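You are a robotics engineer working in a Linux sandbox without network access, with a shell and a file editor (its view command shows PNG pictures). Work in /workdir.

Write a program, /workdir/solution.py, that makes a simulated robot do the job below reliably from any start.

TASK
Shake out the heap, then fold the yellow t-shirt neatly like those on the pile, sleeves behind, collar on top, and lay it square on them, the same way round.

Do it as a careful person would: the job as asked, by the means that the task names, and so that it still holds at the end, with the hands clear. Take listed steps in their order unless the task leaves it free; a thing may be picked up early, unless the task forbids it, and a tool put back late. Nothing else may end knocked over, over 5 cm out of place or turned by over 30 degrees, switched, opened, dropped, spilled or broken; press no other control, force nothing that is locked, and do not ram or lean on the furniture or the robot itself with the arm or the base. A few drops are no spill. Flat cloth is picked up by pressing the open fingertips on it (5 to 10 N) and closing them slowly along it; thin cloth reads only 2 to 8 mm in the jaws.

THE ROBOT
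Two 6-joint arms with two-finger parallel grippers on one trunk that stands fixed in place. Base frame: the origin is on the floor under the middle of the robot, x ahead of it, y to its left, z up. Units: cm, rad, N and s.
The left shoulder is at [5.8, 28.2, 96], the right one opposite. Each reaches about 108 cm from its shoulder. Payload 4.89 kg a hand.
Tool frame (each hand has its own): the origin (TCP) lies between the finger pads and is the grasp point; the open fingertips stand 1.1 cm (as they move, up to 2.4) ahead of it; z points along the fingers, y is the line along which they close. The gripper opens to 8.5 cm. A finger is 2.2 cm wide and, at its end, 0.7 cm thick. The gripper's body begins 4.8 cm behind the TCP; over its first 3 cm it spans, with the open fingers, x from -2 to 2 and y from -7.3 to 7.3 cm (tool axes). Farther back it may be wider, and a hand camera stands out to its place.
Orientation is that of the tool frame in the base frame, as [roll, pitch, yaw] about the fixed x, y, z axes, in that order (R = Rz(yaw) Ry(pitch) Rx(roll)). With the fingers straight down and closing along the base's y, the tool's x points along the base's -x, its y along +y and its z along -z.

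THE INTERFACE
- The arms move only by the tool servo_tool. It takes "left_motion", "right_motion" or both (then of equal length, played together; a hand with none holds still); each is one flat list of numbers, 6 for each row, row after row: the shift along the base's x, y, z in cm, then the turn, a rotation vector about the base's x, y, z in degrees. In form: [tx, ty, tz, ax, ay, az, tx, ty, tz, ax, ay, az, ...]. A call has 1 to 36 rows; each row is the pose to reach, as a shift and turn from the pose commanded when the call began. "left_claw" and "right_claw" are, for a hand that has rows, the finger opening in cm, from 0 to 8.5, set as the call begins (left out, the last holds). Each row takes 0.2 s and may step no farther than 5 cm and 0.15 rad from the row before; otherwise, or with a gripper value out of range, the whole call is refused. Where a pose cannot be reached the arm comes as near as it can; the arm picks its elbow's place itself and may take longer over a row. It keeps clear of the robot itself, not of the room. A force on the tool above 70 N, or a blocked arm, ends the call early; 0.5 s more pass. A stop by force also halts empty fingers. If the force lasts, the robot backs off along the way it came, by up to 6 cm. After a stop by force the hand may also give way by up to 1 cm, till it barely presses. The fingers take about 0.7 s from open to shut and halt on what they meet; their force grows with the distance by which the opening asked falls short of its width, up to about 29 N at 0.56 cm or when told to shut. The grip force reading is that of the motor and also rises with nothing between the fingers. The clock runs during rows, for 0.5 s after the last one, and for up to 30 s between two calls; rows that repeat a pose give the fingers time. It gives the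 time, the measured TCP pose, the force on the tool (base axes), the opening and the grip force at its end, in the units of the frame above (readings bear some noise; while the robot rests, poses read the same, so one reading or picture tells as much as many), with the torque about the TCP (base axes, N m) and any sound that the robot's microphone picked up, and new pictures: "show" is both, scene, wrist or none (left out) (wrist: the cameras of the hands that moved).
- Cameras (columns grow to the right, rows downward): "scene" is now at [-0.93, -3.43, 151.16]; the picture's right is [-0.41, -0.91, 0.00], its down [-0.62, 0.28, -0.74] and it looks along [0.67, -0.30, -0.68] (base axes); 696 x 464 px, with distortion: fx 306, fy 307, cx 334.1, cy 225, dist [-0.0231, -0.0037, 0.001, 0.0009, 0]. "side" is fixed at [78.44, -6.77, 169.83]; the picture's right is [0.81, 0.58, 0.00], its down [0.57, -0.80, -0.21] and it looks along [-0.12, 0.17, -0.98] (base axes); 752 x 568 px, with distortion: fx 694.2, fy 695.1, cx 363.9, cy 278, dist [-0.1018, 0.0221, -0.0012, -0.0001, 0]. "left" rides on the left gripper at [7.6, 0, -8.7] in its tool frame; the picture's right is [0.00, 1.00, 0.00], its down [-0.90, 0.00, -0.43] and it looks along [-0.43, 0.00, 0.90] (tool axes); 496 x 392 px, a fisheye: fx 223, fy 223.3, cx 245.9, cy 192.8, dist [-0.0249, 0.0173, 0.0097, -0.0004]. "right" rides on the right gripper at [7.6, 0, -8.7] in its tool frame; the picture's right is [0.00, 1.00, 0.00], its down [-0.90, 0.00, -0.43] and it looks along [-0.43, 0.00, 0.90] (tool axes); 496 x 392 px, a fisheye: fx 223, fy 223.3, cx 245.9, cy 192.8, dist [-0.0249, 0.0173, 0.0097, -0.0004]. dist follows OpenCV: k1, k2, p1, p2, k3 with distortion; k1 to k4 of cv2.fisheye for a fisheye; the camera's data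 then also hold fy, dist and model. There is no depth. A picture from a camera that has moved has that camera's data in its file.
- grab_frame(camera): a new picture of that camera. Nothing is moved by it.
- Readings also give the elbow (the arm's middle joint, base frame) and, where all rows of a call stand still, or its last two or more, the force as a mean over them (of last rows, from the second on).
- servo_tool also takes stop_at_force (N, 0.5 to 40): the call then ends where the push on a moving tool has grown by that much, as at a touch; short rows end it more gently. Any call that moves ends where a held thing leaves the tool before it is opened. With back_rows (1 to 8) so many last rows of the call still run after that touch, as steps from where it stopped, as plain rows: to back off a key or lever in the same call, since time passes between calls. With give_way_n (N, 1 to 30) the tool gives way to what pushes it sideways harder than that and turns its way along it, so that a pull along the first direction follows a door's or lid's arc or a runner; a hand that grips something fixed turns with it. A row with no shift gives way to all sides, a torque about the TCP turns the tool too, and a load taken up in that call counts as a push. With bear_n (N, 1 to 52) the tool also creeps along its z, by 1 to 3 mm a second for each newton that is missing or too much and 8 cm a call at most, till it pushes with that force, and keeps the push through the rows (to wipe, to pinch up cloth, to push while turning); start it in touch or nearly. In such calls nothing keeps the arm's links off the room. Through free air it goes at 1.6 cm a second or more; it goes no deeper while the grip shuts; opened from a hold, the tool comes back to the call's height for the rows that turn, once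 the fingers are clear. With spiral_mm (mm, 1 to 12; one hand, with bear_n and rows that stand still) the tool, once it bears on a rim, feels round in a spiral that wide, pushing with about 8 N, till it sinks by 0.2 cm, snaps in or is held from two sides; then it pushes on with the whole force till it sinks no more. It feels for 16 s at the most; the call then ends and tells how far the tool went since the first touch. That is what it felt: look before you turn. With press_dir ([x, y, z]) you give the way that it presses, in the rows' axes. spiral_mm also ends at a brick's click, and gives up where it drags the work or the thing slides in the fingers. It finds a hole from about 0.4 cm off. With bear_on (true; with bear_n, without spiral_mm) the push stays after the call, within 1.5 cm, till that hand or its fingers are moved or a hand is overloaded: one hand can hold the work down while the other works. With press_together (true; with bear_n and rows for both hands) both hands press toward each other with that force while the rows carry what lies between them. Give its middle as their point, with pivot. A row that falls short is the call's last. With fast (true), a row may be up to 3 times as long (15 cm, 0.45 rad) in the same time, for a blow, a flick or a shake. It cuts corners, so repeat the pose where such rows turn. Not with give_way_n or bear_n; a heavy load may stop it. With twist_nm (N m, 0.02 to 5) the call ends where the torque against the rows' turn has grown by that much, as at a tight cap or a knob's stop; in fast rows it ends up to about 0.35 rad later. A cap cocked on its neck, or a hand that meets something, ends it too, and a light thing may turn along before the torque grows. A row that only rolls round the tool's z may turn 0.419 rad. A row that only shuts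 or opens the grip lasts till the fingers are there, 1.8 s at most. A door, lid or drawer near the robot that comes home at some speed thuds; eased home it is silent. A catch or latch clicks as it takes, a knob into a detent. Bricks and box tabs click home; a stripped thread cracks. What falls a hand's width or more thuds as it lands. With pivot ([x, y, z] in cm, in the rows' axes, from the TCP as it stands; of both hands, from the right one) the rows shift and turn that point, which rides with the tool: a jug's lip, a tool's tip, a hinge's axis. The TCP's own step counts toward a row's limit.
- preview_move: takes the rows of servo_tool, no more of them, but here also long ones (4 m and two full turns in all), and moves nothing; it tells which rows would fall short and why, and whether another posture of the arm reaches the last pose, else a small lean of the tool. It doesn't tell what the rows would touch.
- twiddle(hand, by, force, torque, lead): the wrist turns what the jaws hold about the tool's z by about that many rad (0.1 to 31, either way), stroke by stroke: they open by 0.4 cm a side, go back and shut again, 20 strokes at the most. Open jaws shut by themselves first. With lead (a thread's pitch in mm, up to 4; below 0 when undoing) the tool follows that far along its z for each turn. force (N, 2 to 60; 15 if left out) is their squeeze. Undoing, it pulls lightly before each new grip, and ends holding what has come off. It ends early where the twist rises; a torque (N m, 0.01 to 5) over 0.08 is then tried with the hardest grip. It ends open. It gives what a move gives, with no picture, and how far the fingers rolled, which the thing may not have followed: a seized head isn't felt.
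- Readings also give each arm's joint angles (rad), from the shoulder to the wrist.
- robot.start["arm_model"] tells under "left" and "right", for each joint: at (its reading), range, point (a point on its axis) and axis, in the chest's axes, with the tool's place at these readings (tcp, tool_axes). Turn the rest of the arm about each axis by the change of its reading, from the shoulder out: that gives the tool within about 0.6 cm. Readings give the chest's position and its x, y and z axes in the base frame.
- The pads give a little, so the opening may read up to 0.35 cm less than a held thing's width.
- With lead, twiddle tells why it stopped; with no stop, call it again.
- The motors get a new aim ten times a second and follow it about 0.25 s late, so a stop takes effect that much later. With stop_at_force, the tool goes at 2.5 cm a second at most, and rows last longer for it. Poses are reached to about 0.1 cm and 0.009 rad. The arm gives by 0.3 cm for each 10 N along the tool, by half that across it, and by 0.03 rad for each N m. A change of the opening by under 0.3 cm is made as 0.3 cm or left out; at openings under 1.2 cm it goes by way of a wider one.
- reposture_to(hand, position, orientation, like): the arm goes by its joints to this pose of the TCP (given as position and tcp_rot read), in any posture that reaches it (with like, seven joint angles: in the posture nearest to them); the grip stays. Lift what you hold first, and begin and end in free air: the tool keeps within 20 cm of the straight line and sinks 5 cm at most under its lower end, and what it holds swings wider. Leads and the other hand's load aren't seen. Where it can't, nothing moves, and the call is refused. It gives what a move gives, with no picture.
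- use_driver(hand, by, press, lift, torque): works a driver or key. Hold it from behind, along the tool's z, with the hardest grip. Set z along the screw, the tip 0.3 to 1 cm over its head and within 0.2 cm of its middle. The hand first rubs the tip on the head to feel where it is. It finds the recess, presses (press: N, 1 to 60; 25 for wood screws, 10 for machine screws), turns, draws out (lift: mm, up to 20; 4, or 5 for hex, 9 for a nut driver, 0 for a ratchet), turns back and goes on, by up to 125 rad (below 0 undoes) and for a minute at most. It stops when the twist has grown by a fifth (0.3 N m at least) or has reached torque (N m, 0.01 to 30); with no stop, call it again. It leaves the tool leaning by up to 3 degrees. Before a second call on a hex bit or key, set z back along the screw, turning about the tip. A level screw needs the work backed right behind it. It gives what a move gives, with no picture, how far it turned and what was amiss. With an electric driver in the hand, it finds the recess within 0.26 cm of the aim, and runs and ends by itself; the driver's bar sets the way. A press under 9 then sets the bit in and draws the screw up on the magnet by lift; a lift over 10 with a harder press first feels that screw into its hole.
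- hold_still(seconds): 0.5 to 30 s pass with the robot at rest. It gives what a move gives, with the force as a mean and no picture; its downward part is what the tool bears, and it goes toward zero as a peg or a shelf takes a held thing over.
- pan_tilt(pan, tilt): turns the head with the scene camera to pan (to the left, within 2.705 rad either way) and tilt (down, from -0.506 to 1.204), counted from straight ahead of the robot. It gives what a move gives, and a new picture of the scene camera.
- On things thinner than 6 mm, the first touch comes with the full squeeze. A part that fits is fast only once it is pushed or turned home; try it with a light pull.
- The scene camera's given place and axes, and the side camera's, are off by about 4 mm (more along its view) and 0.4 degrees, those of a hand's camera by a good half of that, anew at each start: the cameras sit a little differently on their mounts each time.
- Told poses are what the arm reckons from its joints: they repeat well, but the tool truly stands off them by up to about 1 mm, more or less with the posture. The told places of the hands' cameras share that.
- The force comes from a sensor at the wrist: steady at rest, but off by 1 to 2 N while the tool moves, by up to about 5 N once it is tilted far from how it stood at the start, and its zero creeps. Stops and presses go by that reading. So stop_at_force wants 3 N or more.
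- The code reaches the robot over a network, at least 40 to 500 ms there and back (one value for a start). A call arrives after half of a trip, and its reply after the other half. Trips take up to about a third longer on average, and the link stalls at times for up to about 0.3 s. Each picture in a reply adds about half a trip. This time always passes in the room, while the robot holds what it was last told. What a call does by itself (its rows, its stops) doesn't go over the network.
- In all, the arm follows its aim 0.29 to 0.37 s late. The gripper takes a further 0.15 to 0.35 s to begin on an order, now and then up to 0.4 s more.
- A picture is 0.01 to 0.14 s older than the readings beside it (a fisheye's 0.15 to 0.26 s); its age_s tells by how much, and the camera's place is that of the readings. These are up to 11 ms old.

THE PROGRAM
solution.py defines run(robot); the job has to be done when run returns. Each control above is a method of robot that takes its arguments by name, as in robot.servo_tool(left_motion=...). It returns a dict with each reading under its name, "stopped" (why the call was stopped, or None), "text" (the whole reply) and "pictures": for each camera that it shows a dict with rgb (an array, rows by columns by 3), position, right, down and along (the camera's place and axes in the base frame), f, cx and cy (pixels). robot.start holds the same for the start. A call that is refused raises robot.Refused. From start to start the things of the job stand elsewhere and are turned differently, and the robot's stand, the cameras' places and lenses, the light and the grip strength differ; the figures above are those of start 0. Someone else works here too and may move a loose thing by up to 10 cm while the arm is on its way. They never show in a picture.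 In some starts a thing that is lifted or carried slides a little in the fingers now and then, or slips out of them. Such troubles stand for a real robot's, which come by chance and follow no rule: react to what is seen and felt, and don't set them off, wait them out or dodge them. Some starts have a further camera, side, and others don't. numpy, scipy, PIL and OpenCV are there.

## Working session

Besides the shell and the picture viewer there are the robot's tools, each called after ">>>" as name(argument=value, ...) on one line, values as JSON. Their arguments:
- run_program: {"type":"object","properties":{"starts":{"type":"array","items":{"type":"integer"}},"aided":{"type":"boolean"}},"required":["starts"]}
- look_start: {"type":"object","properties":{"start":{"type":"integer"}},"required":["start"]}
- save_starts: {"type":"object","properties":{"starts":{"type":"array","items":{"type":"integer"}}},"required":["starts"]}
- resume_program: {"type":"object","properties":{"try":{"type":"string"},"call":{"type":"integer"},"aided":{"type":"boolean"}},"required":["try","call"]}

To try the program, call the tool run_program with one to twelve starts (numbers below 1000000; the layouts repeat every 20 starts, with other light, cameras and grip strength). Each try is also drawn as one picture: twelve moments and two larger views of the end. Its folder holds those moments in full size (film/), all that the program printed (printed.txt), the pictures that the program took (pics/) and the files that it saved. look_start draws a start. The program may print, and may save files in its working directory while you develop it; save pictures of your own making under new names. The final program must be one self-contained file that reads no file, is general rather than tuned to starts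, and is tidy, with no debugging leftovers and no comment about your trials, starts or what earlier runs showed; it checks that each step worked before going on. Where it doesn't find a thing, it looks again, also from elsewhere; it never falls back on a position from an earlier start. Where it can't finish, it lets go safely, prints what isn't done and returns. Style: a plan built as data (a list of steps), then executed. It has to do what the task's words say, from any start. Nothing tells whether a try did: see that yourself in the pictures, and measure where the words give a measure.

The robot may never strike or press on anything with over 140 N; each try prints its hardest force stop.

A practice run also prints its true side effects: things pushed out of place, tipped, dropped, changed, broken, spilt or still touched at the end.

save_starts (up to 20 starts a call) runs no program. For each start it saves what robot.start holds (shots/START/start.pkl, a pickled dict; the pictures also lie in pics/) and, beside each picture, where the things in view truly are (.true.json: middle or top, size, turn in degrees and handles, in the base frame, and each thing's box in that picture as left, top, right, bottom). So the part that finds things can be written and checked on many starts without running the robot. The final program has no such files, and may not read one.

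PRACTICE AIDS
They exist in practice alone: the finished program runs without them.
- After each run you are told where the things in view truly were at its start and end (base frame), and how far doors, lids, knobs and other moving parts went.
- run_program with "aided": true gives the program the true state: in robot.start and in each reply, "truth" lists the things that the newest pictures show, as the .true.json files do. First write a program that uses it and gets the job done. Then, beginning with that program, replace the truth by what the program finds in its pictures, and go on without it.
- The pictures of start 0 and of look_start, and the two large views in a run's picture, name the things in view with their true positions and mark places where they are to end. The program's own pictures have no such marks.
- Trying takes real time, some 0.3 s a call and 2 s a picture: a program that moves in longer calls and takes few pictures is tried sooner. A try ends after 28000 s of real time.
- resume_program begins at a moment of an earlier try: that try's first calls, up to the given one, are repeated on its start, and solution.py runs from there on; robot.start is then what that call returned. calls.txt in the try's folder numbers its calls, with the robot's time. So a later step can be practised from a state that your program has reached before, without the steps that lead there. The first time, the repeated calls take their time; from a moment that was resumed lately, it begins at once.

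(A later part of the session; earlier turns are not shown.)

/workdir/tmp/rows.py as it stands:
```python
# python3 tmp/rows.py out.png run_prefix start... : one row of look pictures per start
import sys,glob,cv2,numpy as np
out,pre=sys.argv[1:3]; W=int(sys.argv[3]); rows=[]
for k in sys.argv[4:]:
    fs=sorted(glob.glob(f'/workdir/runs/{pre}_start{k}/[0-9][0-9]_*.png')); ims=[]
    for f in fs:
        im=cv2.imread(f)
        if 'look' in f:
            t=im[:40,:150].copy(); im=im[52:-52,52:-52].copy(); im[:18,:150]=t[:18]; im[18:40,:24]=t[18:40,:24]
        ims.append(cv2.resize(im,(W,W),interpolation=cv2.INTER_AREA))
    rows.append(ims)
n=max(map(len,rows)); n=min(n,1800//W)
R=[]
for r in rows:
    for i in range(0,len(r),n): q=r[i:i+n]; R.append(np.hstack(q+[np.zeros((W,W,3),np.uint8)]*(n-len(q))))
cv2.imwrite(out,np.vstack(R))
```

```bash
cd /workdir; for s in 400 405 414 421 426 436 442 449 458 463 473 479; do echo "=== $s"; grep -E "^(LOOK|STEP|PILE|LIES|RECOVER)" runs/015_start$s/log.txt | sed -E 's/ pinch .* centre/ centre/; s/print \[[^]]*\]//; s/yaw ([-0-9]+)\.[0-9]+/yaw \1/' | cut -c1-170 | head -40; done
```

```text
=== 400
LOOK 01_look area 297 print None yaw None size 0.0 skirt inf
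STEP A pts [[72.5, -9.1]] marks [[0.0, 0.0]] centre [53. 35.] angle 10 side 1.0 span 0.0
LOOK 02_look area 531 print None yaw None size 0.0 skirt inf
STEP B pts [[52.7, 75.4], [54.4, 32.7]] marks [[-25, 34], [25, 34]] centre [75. 45.] angle 82 side 1.0 span 50.0
LOOK 03_look area 1100 print None yaw None size 0.0 skirt 0.25
STEP C pts [[48.7, 29.0], [48.5, 58.9]] marks [[15.8, 1.7], [-15.8, 1.7]] centre [41. 65.] angle 52 side -1.0 span 31.6
LOOK 04_look area 1593  yaw -37 size 46.0 skirt 0.16 [[16.0, 20.3], 4.6] [[17.0, 20.1], 1.8]
STEP D pts [[32.0, 55.8], [63.7, 33.3]] marks [[10.0, 2.0], [9.1, 40.8]] centre [71.  5.] angle 98 side -1.0 span 38.8
LOOK 05_look area 1413  yaw -83 size 47.6 skirt 1.22 [[12.8, 10.4], 1.6] [[14.7, 24.4], 5.5]
STEP B pts [[64.5, 25.5], [72.0, -16.0]] marks [[-17, 34], [17, 34]] centre [65. 51.] angle 90 side 1.0 span 34.0
LOOK 06_look area 1308 print None yaw None size 0.0 skirt 1.55
STEP B pts [[67.9, 71.4], [65.0, 27.8]] marks [[-17, 34], [17, 34]] centre [65. 51.] angle 90 side 1.0 span 34.0
RECOVER the cloth is not in the fingers
LOOK 07_look area 1302 print None yaw None size 0.0 skirt 1.50
STEP B pts [[67.8, 71.6], [66.0, 28.9]] marks [[-17, 34], [17, 34]] centre [65. 51.] angle 90 side 1.0 span 34.0
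LOOK 08_look area 1361 print None yaw None size 0.0 skirt 1.20
STEP B pts [[39.9, 74.6], [31.3, 39.3]] marks [[-17, 34], [17, 34]] centre [65. 55.] angle 90 side 1.0 span 34.0
LOOK 09_look area 1453  yaw -102 size 0.0 skirt 1.16
STEP A pts [[40.9, 77.0]] marks [[0.0, 0.0]] centre [47. 39.] angle 10 side 1.0 span 0.0
LOOK 10_look area 596 print None yaw None size 0.0 skirt inf
=== 405
LOOK 01_look area 297 print None yaw None size 0.0 skirt inf
STEP A pts [[65.9, 5.5]] marks [[0.0, 0.0]] centre [81.  6.] angle 10 side 1.0 span 0.0
LOOK 02_look area 583 print None yaw None size 0.0 skirt inf
STEP B pts [[77.9, 45.9], [82.7, 4.0]] marks [[-25, 34], [25, 34]] centre [75. 48.] angle 75 side 1.0 span 50.0
LOOK 03_look area 972 print None yaw None size 0.0 skirt 0.53
STEP C pts [[47.5, 34.7], [53.3, 63.5]] marks [[15.8, 1.7], [-15.8, 1.7]] centre [77. 38.] angle 8 side -1.0 span 31.6
LOOK 04_look area 1602  yaw -79 size 47.2 skirt 0.21 [[16.1, 19.2], 3.3] [[17.1, 19.6], 1.7]
STEP D pts [[66.0, 36.1], [74.6, -3.1]] marks [[10.0, 1.8], [9.1, 42.0]] centre [65.  8.] angle 90 side -1.0 span 40.2
LOOK 05_look area 1353  yaw -89 size 48.6 skirt 1.46 [[11.4, 8.9], 0.3] [[14.8, 23.6], 5.6]
STEP E pts [[83.1, 27.9], [80.9, -13.5]] marks [[-8.1, 2.6], [-8.2, 44.0]] centre [81.  7.] angle 87 side 1.0 span 41.4
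LOOK 06_look area 930  yaw -90 size 49.2 skirt 1.86 [[11.6, 9.2], 0.3] [[8.6, 8.8], 0.2]
PILE -0.6 low [-10.  -11.4] high [10.3 11.1] fill 0.97 mark [-0.5 -6.9] board [43.  18.4] -7.9 [23.6 28.6] top 78.8 73.8
STEP F pts [[78.9, 7.5], [66.3, 7.8]] marks [[-6.3, 0.0], [6.3, 0.0]] centre [34. 19.] angle 82 side -1.0 span 12.6
PILE 1.2 low [-11.  -12.8] high [10.1 12.2] fill 0.97 mark [-1.  -8.9] board [43.  18.4] -7.9 [23.6 28.6] top 78.8 73.8
LIES True
=== 414
LOOK 01_look area 290 print None yaw None size 0.0 skirt inf
STEP A pts [[69.4, 0.0]] marks [[0.0, 0.0]] centre [82.  5.] angle 10 side 1.0 span 0.0
LOOK 02_look area 457 print None yaw None size 0.0 skirt inf
STEP B pts [[87.5, 42.8], [83.0, 3.7]] marks [[-25, 34], [25, 34]] centre [80. 45.] angle 68 side 1.0 span 50.0
LOOK 03_look area 1079 print None yaw None size 0.0 skirt 0.32
STEP C pts [[51.1, 38.7], [60.6, 67.6]] marks [[15.8, 1.7], [-15.8, 1.7]] centre [82. 33.] angle 0 side -1.0 span 31.6
LOOK 04_look area 1547  yaw -87 size 0.0 skirt 0.23
STEP C pts [[67.1, 34.2], [98.3, 33.5]] marks [[15.8, 1.7], [-15.8, 1.7]] centre [34. 67.] angle 60 side -1.0 span 31.6
LOOK 05_look area 1600  yaw -28 size 46.8 skirt 0.22 [[17.4, 19.9], 4.2] [[15.6, 20.1], 3.6]
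STEP D pts [[25.8, 58.9], [60.2, 39.7]] marks [[10.0, 2.2], [9.1, 41.6]] centre [66.  7.] angle 90 side -1.0 span 39.4
LOOK 06_look area 1349  yaw -87 size 48.2 skirt 1.50 [[10.5, 11.1], 0.3] [[14.0, 23.5], 6.6]
STEP E pts [[85.0, 28.7], [82.4, -13.0]] marks [[-8.8, 1.8], [-7.5, 43.6]] centre [83.  8.] angle 87 side 1.0 span 41.8
LOOK 07_look area 956  yaw -90 size 48.4 skirt 1.96 [[9.5, 12.0], 0.3] [[10.6, 8.1], 0.3]
STEP E pts [[65.5, 28.1], [65.0, -13.5]] marks [[7.5, 2.8], [8.4, 44.4]] centre [66.  7.] angle 89 side -1.0 span 41.6
LOOK 08_look area 930  yaw -87 size 48.7 skirt 1.94 [[7.7, 11.3], 0.3] [[11.8, 7.8], 0.3]
STEP D pts [[83.0, 29.4], [82.0, -13.5]] marks [[-10.0, 2.0], [-7.2, 44.8]] centre [92.  9.] angle 90 side 1.0 span 42.9
LOOK 09_look area 1316  yaw -86 size 48.7 skirt 1.43 [[14.8, 22.8], 5.1] [[11.2, 7.7], 0.4]
STEP E pts [[74.3, 28.6], [76.2, -12.7]] marks [[8.2, 2.8], [8.5, 44.2]] centre [76.  8.] angle 93 side -1.0 span 41.4
LOOK 10_look area 912  yaw -86 size 49.3 skirt 1.82 [[8.7, 10.0], 0.3] [[11.6, 7.2], 0.5]
STEP D pts [[93.0, 30.5], [92.7, -12.6]] marks [[-10.0, 2.4], [-7.0, 45.4]] centre [90.  5.] angle 82 side 1.0 span 43.1
LOOK 11_look area 1317  yaw -90 size 49.4 skirt 1.45 [[15.0, 22.7], 5.0] [[11.0, 7.2], 0.4]
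=== 421
LOOK 01_look area 281 print None yaw None size 0.0 skirt inf
STEP A pts [[69.6, -11.4]] marks [[0.0, 0.0]] centre [55. 33.] angle 20 side 1.0 span 0.0
LOOK 02_look area 546 print None yaw None size 0.0 skirt inf
STEP B pts [[56.4, 70.9], [56.6, 30.5]] marks [[-25, 34], [25, 34]] centre [75. 45.] angle 82 side 1.0 span 50.0
LOOK 03_look area 534 print None yaw None size 0.0 skirt inf
STEP B pts [[60.8, 39.2], [72.6, 22.1]] marks [[-17, 34], [17, 34]] centre [65. 49.] angle 90 side 1.0 span 34.0
LOOK 04_look area 1126 print None yaw None size 0.0 skirt 1.27
STEP B pts [[37.0, 57.9], [66.0, 23.2]] marks [[-17, 34], [17, 34]] centre [65. 49.] angle 90 side 1.0 span 34.0
LOOK 05_look area 1305  yaw None size 0.0 skirt 0.27
STEP C pts [[35.3, 33.1], [34.4, 63.3]] marks [[15.8, 1.7], [-15.8, 1.7]] centre [39. 59.] angle 60 side -1.0 span 31.6
LOOK 06_look area 1632  yaw -26 size 47.8 skirt 0.12 [[16.1, 19.4], 4.2] [[17.4, 19.7], 1.4]
STEP D pts [[32.4, 48.7], [69.1, 31.8]] marks [[10.0, 2.4], [9.1, 42.8]] centre [71.  5.] angle 98 side -1.0 span 40.4
LOOK 07_look area 1391  yaw -83 size 48.9 skirt 1.47 [[10.4, 9.8], 0.3] [[15.9, 24.1], 6.2]
STEP E pts [[87.2, 27.0], [90.1, -14.7]] marks [[-8.9, 2.6], [-7.9, 44.4]] centre [88.  6.] angle 94 side 1.0 span 41.8
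LOOK 08_look area 958  yaw -82 size 49.1 skirt 1.82 [[11.3, 10.2], 0.4] [[9.3, 8.9], 0.4]
PILE -0.6 low [-10.5 -11.6] high [ 9.5 10.5] fill 0.98 mark [-1.  -7.2] board [48.7 10.5] 2.8 [23.6 28.4] top 78.8 73.8
STEP F pts [[85.5, 6.0], [72.9, 4.9]] marks [[-6.3, 0.0], [6.3, 0.0]] centre [39. 11.] angle 93 side -1.0 span 12.6
PILE 1.2 low [-11.5 -13.8] high [11.8 11.8] fill 0.9 mark [-1.5 -6.7] board [48.7 10.5] 2.8 [23.6 28.4] top 78.8 73.8
LIES False
=== 426
LOOK 01_look area 296 print None yaw None size 0.0 skirt inf
STEP A pts [[73.7, -11.2]] marks [[0.0, 0.0]] centre [52. 30.] angle 10 side 1.0 span 0.0
LOOK 02_look area 476 print None yaw None size 0.0 skirt inf
STEP B pts [[53.6, 68.5], [53.4, 28.8]] marks [[-25, 34], [25, 34]] centre [84. 36.] angle 75 side 1.0 span 50.0
LOOK 03_look area 939 print None yaw None size 0.0 skirt 1.26
STEP B pts [[58.8, 51.1], [78.0, 13.3]] marks [[-17, 34], [17, 34]] centre [74. 40.] angle 82 side 1.0 span 34.0
LOOK 04_look area 1128 print None yaw None size 0.0 skirt 1.43
STEP B pts [[46.9, 51.5], [70.6, 15.7]] marks [[-17, 34], [17, 34]] centre [74. 40.] angle 82 side 1.0 span 34.0
LOOK 05_look area 1255  yaw None size 0.0 skirt 0.35
STEP C pts [[45.4, 27.7], [46.4, 57.9]] marks [[15.8, 1.7], [-15.8, 1.7]] centre [44. 56.] angle 52 side -1.0 span 31.6
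LOOK 06_look area 1590  yaw None size 0.0 skirt 0.20
STEP C pts [[34.1, 42.8], [52.2, 67.7]] marks [[15.8, 1.7], [-15.8, 1.7]] centre [44. 56.] angle 52 side -1.0 span 31.6
LOOK 07_look area 1517  yaw None size 0.0 skirt 0.51
STEP C pts [[36.3, 46.6], [54.7, 68.9]] marks [[15.8, 1.7], [-15.8, 1.7]] centre [44. 56.] angle 52 side -1.0 span 31.6
LOOK 08_look area 1507  yaw None size 0.0 skirt 0.43
STEP B pts [[80.2, 50.8], [58.9, 20.9]] marks [[-17, 34], [17, 34]] centre [74. 40.] angle 82 side 1.0 span 34.0
LOOK 09_look area 1586  yaw None size 0.0 skirt 0.23
=== 436
LOOK 01_look area 289 print None yaw None size 0.0 skirt inf
STEP A pts [[72.3, 1.9]] marks [[0.0, 0.0]] centre [83.  1.] angle 10 side 1.0 span 0.0
LOOK 02_look area 520 print None yaw None size 0.0 skirt inf
STEP B pts [[87.6, 40.1], [84.4, 0.3]] marks [[-25, 34], [25, 34]] centre [67. 61.] angle 98 side 1.0 span 50.0
LOOK 03_look area 538 print None yaw None size 0.0 skirt inf
STEP B pts [[64.7, 84.8], [54.0, 51.1]] marks [[-17, 34], [17, 34]] centre [99.  9.] angle 82 side 1.0 span 34.0
LOOK 04_look area 1483 print None yaw None size 0.0 skirt 0.65
STEP C pts [[98.4, -11.8], [70.5, -11.1]] marks [[-15.8, 1.7], [15.8, 1.7]] centre [81. -7.] angle -8 side 1.0 span 31.6
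LOOK 05_look area 1333  yaw 77 size 0.0 skirt 1.04
STEP C pts [[98.0, -9.7], [68.4, -4.4]] marks [[15.8, 1.7], [-15.8, 1.7]] centre [81. -7.] angle -8 side 1.0 span 31.6
LOOK 06_look area 1422  yaw 79 size 0.0 skirt 0.55
STEP C pts [[97.0, -12.7], [67.0, -5.7]] marks [[15.8, 1.7], [-15.8, 1.7]] centre [81. -7.] angle -8 side 1.0 span 31.6
LOOK 07_look area 1535  yaw 83 size 0.0 skirt 0.31
STEP B pts [[67.0, 27.5], [65.9, -6.5]] marks [[-17, 34], [17, 34]] centre [99.  9.] angle 82 side 1.0 span 34.0
LOOK 08_look area 1398 print None yaw None size 0.0 skirt 0.88
STEP C pts [[71.9, 26.6], [103.9, 25.1]] marks [[-15.8, 1.7], [15.8, 1.7]] centre [81. -9.] angle -8 side 1.0 span 31.6
LOOK 09_look area 1406  yaw -99 size 0.0 skirt 0.41
STEP C pts [[74.5, 25.6], [103.7, 17.8]] marks [[15.8, 1.7], [-15.8, 1.7]] centre [83. 37.] angle 0 side -1.0 span 31.6
LOOK 10_look area 1592  yaw -89 size 46.6 skirt 0.28 [[19.5, 19.3], 1.8] [[13.2, 21.2], 6.7]
=== 442
LOOK 01_look area 310  yaw None size 0.0 skirt inf
STEP A pts [[65.6, 2.2]] marks [[0.0, 0.0]] centre [72. 13.] angle 0 side 1.0 span 0.0
LOOK 02_look area 621 print None yaw None size 0.0 skirt inf
STEP B pts [[87.1, 48.7], [72.0, 12.7]] marks [[-25, 34], [25, 34]] centre [72. 47.] angle 82 side 1.0 span 50.0
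LOOK 03_look area 1240 print None yaw None size 0.0 skirt 0.74
STEP B pts [[75.3, 68.3], [72.4, 24.5]] marks [[-17, 34], [17, 34]] centre [66. 47.] angle 82 side 1.0 span 34.0
LOOK 04_look area 1307 print None yaw None size 0.0 skirt 1.18
STEP B pts [[70.7, 67.2], [63.5, 24.5]] marks [[-17, 34], [17, 34]] centre [66. 47.] angle 82 side 1.0 span 34.0
LOOK 05_look area 1338 print None yaw None size 0.0 skirt 1.19
STEP B pts [[70.9, 64.9], [63.6, 23.1]] marks [[-17, 34], [17, 34]] centre [66. 47.] angle 82 side 1.0 span 34.0
LOOK 06_look area 1362 print None yaw None size 0.0 skirt 1.39
STEP B pts [[70.0, 65.8], [63.1, 23.5]] marks [[-17, 34], [17, 34]] centre [66. 47.] angle 82 side 1.0 span 34.0
LOOK 07_look area 1393 print None yaw None size 0.0 skirt 1.38
STEP A pts [[68.2, 67.9]] marks [[0.0, 0.0]] centre [82.  7.] angle 20 side 1.0 span 0.0
LOOK 08_look area 704 print None yaw None size 0.0 skirt inf
STEP B pts [[64.1, 50.4], [83.2, 6.1]] marks [[-25, 34], [25, 34]] centre [72. 47.] angle 82 side 1.0 span 50.0
LOOK 09_look area 1313 print None yaw None size 0.0 skirt 0.52
STEP C pts [[38.9, 37.8], [42.7, 66.4]] marks [[15.8, 1.7], [-15.8, 1.7]] centre [76. 35.] angle 8 side -1.0 span 31.6
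LOOK 10_look area 1613 print None yaw None size 0.0 skirt 0.17
=== 449
LOOK 01_look area 298  yaw None size 0.0 skirt inf
STEP A pts [[83.7, 1.7]] marks [[0.0, 0.0]] centre [82. -0.] angle 10 side 1.0 span 0.0
LOOK 02_look area 477 print None yaw None size 0.0 skirt inf
STEP B pts [[76.0, 35.4], [83.1, -1.8]] marks [[-25, 34], [25, 34]] centre [66. 56.] angle 90 side 1.0 span 50.0
LOOK 03_look area 530  yaw None size 0.0 skirt inf
STEP B pts [[52.2, 54.5], [67.9, 34.5]] marks [[-17, 34], [17, 34]] centre [62. 62.] angle 98 side 1.0 span 34.0
LOOK 04_look area 825 print None yaw None size 0.0 skirt inf
STEP B pts [[65.5, 51.4], [31.9, 52.2]] marks [[-17, 34], [17, 34]] centre [60. 60.] angle 90 side 1.0 span 34.0
RECOVER a move fell short
LOOK 05_look area 515 print None yaw None size 0.0 skirt inf
STEP B pts [[72.7, 39.6], [65.4, 21.4]] marks [[-17, 34], [17, 34]] centre [60. 60.] angle 90 side 1.0 span 34.0
RECOVER a move fell short
LOOK 06_look area 559 print None yaw None size 0.0 skirt inf
STEP B pts [[66.6, 45.6], [83.6, 3.8]] marks [[-17, 34], [17, 34]] centre [62. 62.] angle 98 side 1.0 span 34.0
LOOK 07_look area 1372  yaw 5 size 0.0 skirt 0.45
STEP C pts [[35.2, 47.7], [32.2, 77.4]] marks [[15.8, 1.7], [-15.8, 1.7]] centre [80. 36.] angle 0 side -1.0 span 31.6
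LOOK 08_look area 1632  yaw -90 size 46.6 skirt 0.25 [[16.1, 20.8], 3.6] [[17.0, 20.8], 3.3]
STEP D pts [[89.5, 35.5], [87.8, -4.5]] marks [[-10.0, 2.0], [-9.1, 42.0]] centre [92. 12.] angle 90 side 1.0 span 40.0
LOOK 09_look area 1333  yaw -86 size 48.4 skirt 1.48 [[15.6, 23.9], 5.9] [[9.7, 9.0], 0.3]
=== 458
LOOK 01_look area 298  yaw None size 0.0 skirt inf
STEP A pts [[69.5, 22.3]] marks [[0.0, 0.0]] centre [66. 26.] angle -30 side 1.0 span 0.0
LOOK 02_look area 539 print None yaw None size 0.0 skirt inf
STEP B pts [[95.2, 51.7], [65.6, 24.6]] marks [[-25, 34], [25, 34]] centre [76. 64.] angle 82 side 1.0 span 50.0
LOOK 03_look area 1222 print None yaw None size 0.0 skirt 0.73
STEP C pts [[48.1, 49.6], [48.7, 77.7]] marks [[15.8, 1.7], [-15.8, 1.7]] centre [66. 60.] angle 38 side -1.0 span 31.6
LOOK 04_look area 1508  yaw -51 size 0.0 skirt 0.55
STEP B pts [[53.3, 51.1], [70.3, 20.9]] marks [[-17, 34], [17, 34]] centre [98. 30.] angle 75 side 1.0 span 34.0
LOOK 05_look area 1478 print None yaw None size 0.0 skirt 0.76
STEP B pts [[81.6, 59.7], [63.7, 29.7]] marks [[-17, 34], [17, 34]] centre [98. 30.] angle 75 side 1.0 span 34.0
LOOK 06_look area 1386  yaw -106 size 45.1 skirt 1.17 [[12.4, 21.2], 3.7] [[18.1, 13.7], 0.8]
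STEP D pts [[80.8, 53.5], [74.1, 13.2]] marks [[10.0, 1.0], [9.1, 41.8]] centre [64. 38.] angle 90 side -1.0 span 40.8
LOOK 07_look area 1360  yaw -95 size 47.6 skirt 1.09 [[12.0, 8.2], 0.4] [[18.0, 21.9], 7.1]
STEP E pts [[82.4, 54.7], [80.5, 14.7]] marks [[-7.6, 3.0], [-8.4, 43.0]] centre [80. 35.] angle 87 side 1.0 span 40.0
LOOK 08_look area 891  yaw -94 size 48.4 skirt 1.89 [[13.5, 7.9], 0.4] [[6.9, 8.8], 0.5]
STEP D pts [[65.1, 57.0], [63.5, 15.4]] marks [[10.0, 2.6], [7.8, 44.2]] centre [66. 34.] angle 90 side -1.0 span 41.7
LOOK 09_look area 1357  yaw -91 size 48.0 skirt 1.34 [[10.9, 8.0], 0.4] [[16.6, 23.8], 4.3]
STEP E pts [[83.8, 53.1], [81.9, 12.1]] marks [[-8.5, 3.0], [-8.4, 44.0]] centre [82. 33.] angle 87 side 1.0 span 41.0
LOOK 10_look area 886  yaw -91 size 48.2 skirt 1.86 [[11.4, 7.7], 0.3] [[8.8, 9.1], 0.3]
PILE -0.6 low [ -9.6 -13. ] high [10.8 10.1] fill 0.92 mark [-1.  -8.1] board [46.7 35.8] -3.7 [23.6 28.5] top 79.2 73.8
STEP F pts [[79.8, 33.7], [67.2, 33.6]] marks [[-6.3, 0.0], [6.3, 0.0]] centre [36. 36.] angle 86 side -1.0 span 12.6
PILE 1.2 low [-11.3 -14.8] high [10.4 10. ] fill 0.94 mark [  0.3 -10.6] board [46.7 35.8] -3.7 [23.6 28.5] top 79.2 73.8
LIES True
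=== 463
LOOK 01_look area 293 print None yaw None size 0.0 skirt inf
STEP A pts [[69.6, -10.1]] marks [[0.0, 0.0]] centre [83.  3.] angle 10 side 1.0 span 0.0
LOOK 02_look area 544 print None yaw None size 0.0 skirt inf
STEP B pts [[82.4, 43.5], [84.1, 1.4]] marks [[-25, 34], [25, 34]] centre [75. 47.] angle 75 side 1.0 span 50.0
LOOK 03_look area 1062 print None yaw None size 0.0 skirt 0.38
STEP C pts [[47.4, 35.6], [49.7, 65.6]] marks [[15.8, 1.7], [-15.8, 1.7]] centre [67. 53.] angle 30 side -1.0 span 31.6
LOOK 04_look area 1602  yaw -59 size 46.5 skirt 0.15 [[15.8, 19.7], 4.0] [[17.6, 19.8], 1.3]
STEP D pts [[57.0, 48.1], [78.7, 14.9]] marks [[10.0, 1.6], [9.1, 41.2]] centre [69.  3.] angle 98 side -1.0 span 39.6
LOOK 05_look area 1379  yaw -82 size 48.1 skirt 1.38 [[11.0, 9.4], 0.3] [[15.7, 24.2], 5.6]
STEP E pts [[84.4, 25.7], [87.6, -15.8]] marks [[-8.4, 2.2], [-8.0, 43.8]] centre [85.  5.] angle 94 side 1.0 span 41.6
LOOK 06_look area 919  yaw -83 size 48.2 skirt 1.88 [[12.0, 9.9], 0.5] [[7.9, 8.8], 0.3]
PILE -0.6 low [ -9.2 -11.3] high [10.4 10.5] fill 0.97 mark [-0.1 -7. ] board [47.3 12.6] 13.4 [23.5 28.3] top 79.6 73.8
STEP F pts [[82.5, 4.6], [69.9, 3.5]] marks [[-6.3, 0.0], [6.3, 0.0]] centre [38. 10.] angle 103 side -1.0 span 12.6
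PILE 1.2 low [-10.2 -12.2] high [11.3 12.6] fill 0.96 mark [-1.2 -4.9] board [47.3 12.6] 13.4 [23.5 28.3] top 79.6 73.8
LIES True
=== 473
LOOK 01_look area 302  yaw None size 0.0 skirt inf
STEP A pts [[62.8, 48.4]] marks [[0.0, 0.0]] centre [67. 24.] angle -10 side 1.0 span 0.0
LOOK 02_look area 580 print None yaw None size 0.0 skirt inf
STEP B pts [[83.0, 61.5], [67.3, 21.6]] marks [[-25, 34], [25, 34]] centre [93. 42.] angle 82 side 1.0 span 50.0
LOOK 03_look area 448 print None yaw None size 0.0 skirt inf
STEP B pts [[83.1, 39.5], [90.0, 19.5]] marks [[-17, 34], [17, 34]] centre [93. 40.] angle 75 side 1.0 span 34.0
LOOK 04_look area 1095 print None yaw None size 0.0 skirt 1.44
STEP B pts [[70.5, 58.1], [80.5, 21.0]] marks [[-17, 34], [17, 34]] centre [93. 40.] angle 75 side 1.0 span 34.0
LOOK 05_look area 1385  yaw -26 size 0.0 skirt 0.86
STEP C pts [[60.1, 33.8], [67.6, 64.2]] marks [[15.8, 1.7], [-15.8, 1.7]] centre [61. 50.] angle 38 side -1.0 span 31.6
LOOK 06_look area 1286  yaw -63 size 0.0 skirt 0.66
STEP C pts [[48.6, 39.8], [73.7, 60.6]] marks [[15.8, 1.7], [-15.8, 1.7]] centre [61. 50.] angle 38 side -1.0 span 31.6
LOOK 07_look area 1311  yaw -63 size 0.0 skirt 0.76
STEP C pts [[47.9, 40.3], [73.0, 60.8]] marks [[15.8, 1.7], [-15.8, 1.7]] centre [61. 50.] angle 38 side -1.0 span 31.6
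LOOK 08_look area 1294  yaw -64 size 0.0 skirt 0.64
STEP B pts [[73.3, 61.6], [46.9, 40.7]] marks [[-17, 34], [17, 34]] centre [93. 40.] angle 75 side 1.0 span 34.0
LOOK 09_look area 1450 print None yaw None size 0.0 skirt 0.57
=== 479
LOOK 01_look area 292 print None yaw None size 0.0 skirt inf
STEP A pts [[64.5, -11.1]] marks [[0.0, 0.0]] centre [82.  4.] angle 20 side 1.0 span 0.0
LOOK 02_look area 599 print None yaw None size 0.0 skirt inf
STEP B pts [[74.5, 44.6], [83.7, 3.0]] marks [[-25, 34], [25, 34]] centre [76. 42.] angle 82 side 1.0 span 50.0
LOOK 03_look area 590 print None yaw None size 0.0 skirt inf
STEP B pts [[57.6, 45.0], [72.2, 18.1]] marks [[-17, 34], [17, 34]] centre [64. 46.] angle 82 side 1.0 span 34.0
LOOK 04_look area 1097 print None yaw None size 0.0 skirt 1.36
STEP B pts [[35.5, 60.1], [60.2, 21.1]] marks [[-17, 34], [17, 34]] centre [64. 46.] angle 82 side 1.0 span 34.0
LOOK 05_look area 1251 print None yaw None size 0.0 skirt 0.19
STEP C pts [[33.4, 31.1], [35.2, 61.7]] marks [[15.8, 1.7], [-15.8, 1.7]] centre [40. 52.] angle 60 side -1.0 span 31.6
LOOK 06_look area 1618  yaw -31 size 46.3 skirt 0.29 [[15.9, 20.8], 3.4] [[16.7, 20.3], 3.5]
STEP D pts [[34.1, 43.3], [68.4, 23.0]] marks [[10.0, 2.0], [9.1, 41.8]] centre [62.  2.] angle 82 side -1.0 span 39.8
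LOOK 07_look area 1324  yaw -98 size 48.3 skirt 1.44 [[10.9, 9.6], 0.3] [[16.1, 20.7], 6.3]
STEP E pts [[82.9, 20.6], [75.6, -20.2]] marks [[-8.5, 2.2], [-8.0, 43.6]] centre [78.  0.] angle 80 side 1.0 span 41.4
LOOK 08_look area 937  yaw -97 size 49.2 skirt 1.89 [[12.4, 9.6], 0.3] [[8.1, 8.8], 0.3]
PILE -0.6 low [ -9.2 -11.3] high [10.6 10.8] fill 0.97 mark [ 0.1 -7. ] board [41.4  8.2] -15.3 [23.2 28.3] top 79.6 73.8
STEP F pts [[76.0, 0.8], [63.6, 2.7]] marks [[-6.3, 0.0], [6.3, 0.0]] centre [32. 10.] angle 75 side -1.0 span 12.6
PILE 1.2 low [-10.4 -13.1] high [12.3 11.9] fill 0.92 mark [-0.3 -8.9] board [41.4  8.2] -15.3 [23.2 28.3] top 79.6 73.8
LIES True
```

```bash
cd /workdir; python3 tmp/rows.py tmp/o.png 015 180 400 414 426 436 442 449 473; python3 tmp/rows.py tmp/o2.png 015 180 405 421 458 463 479
```

```text
(no output)
```

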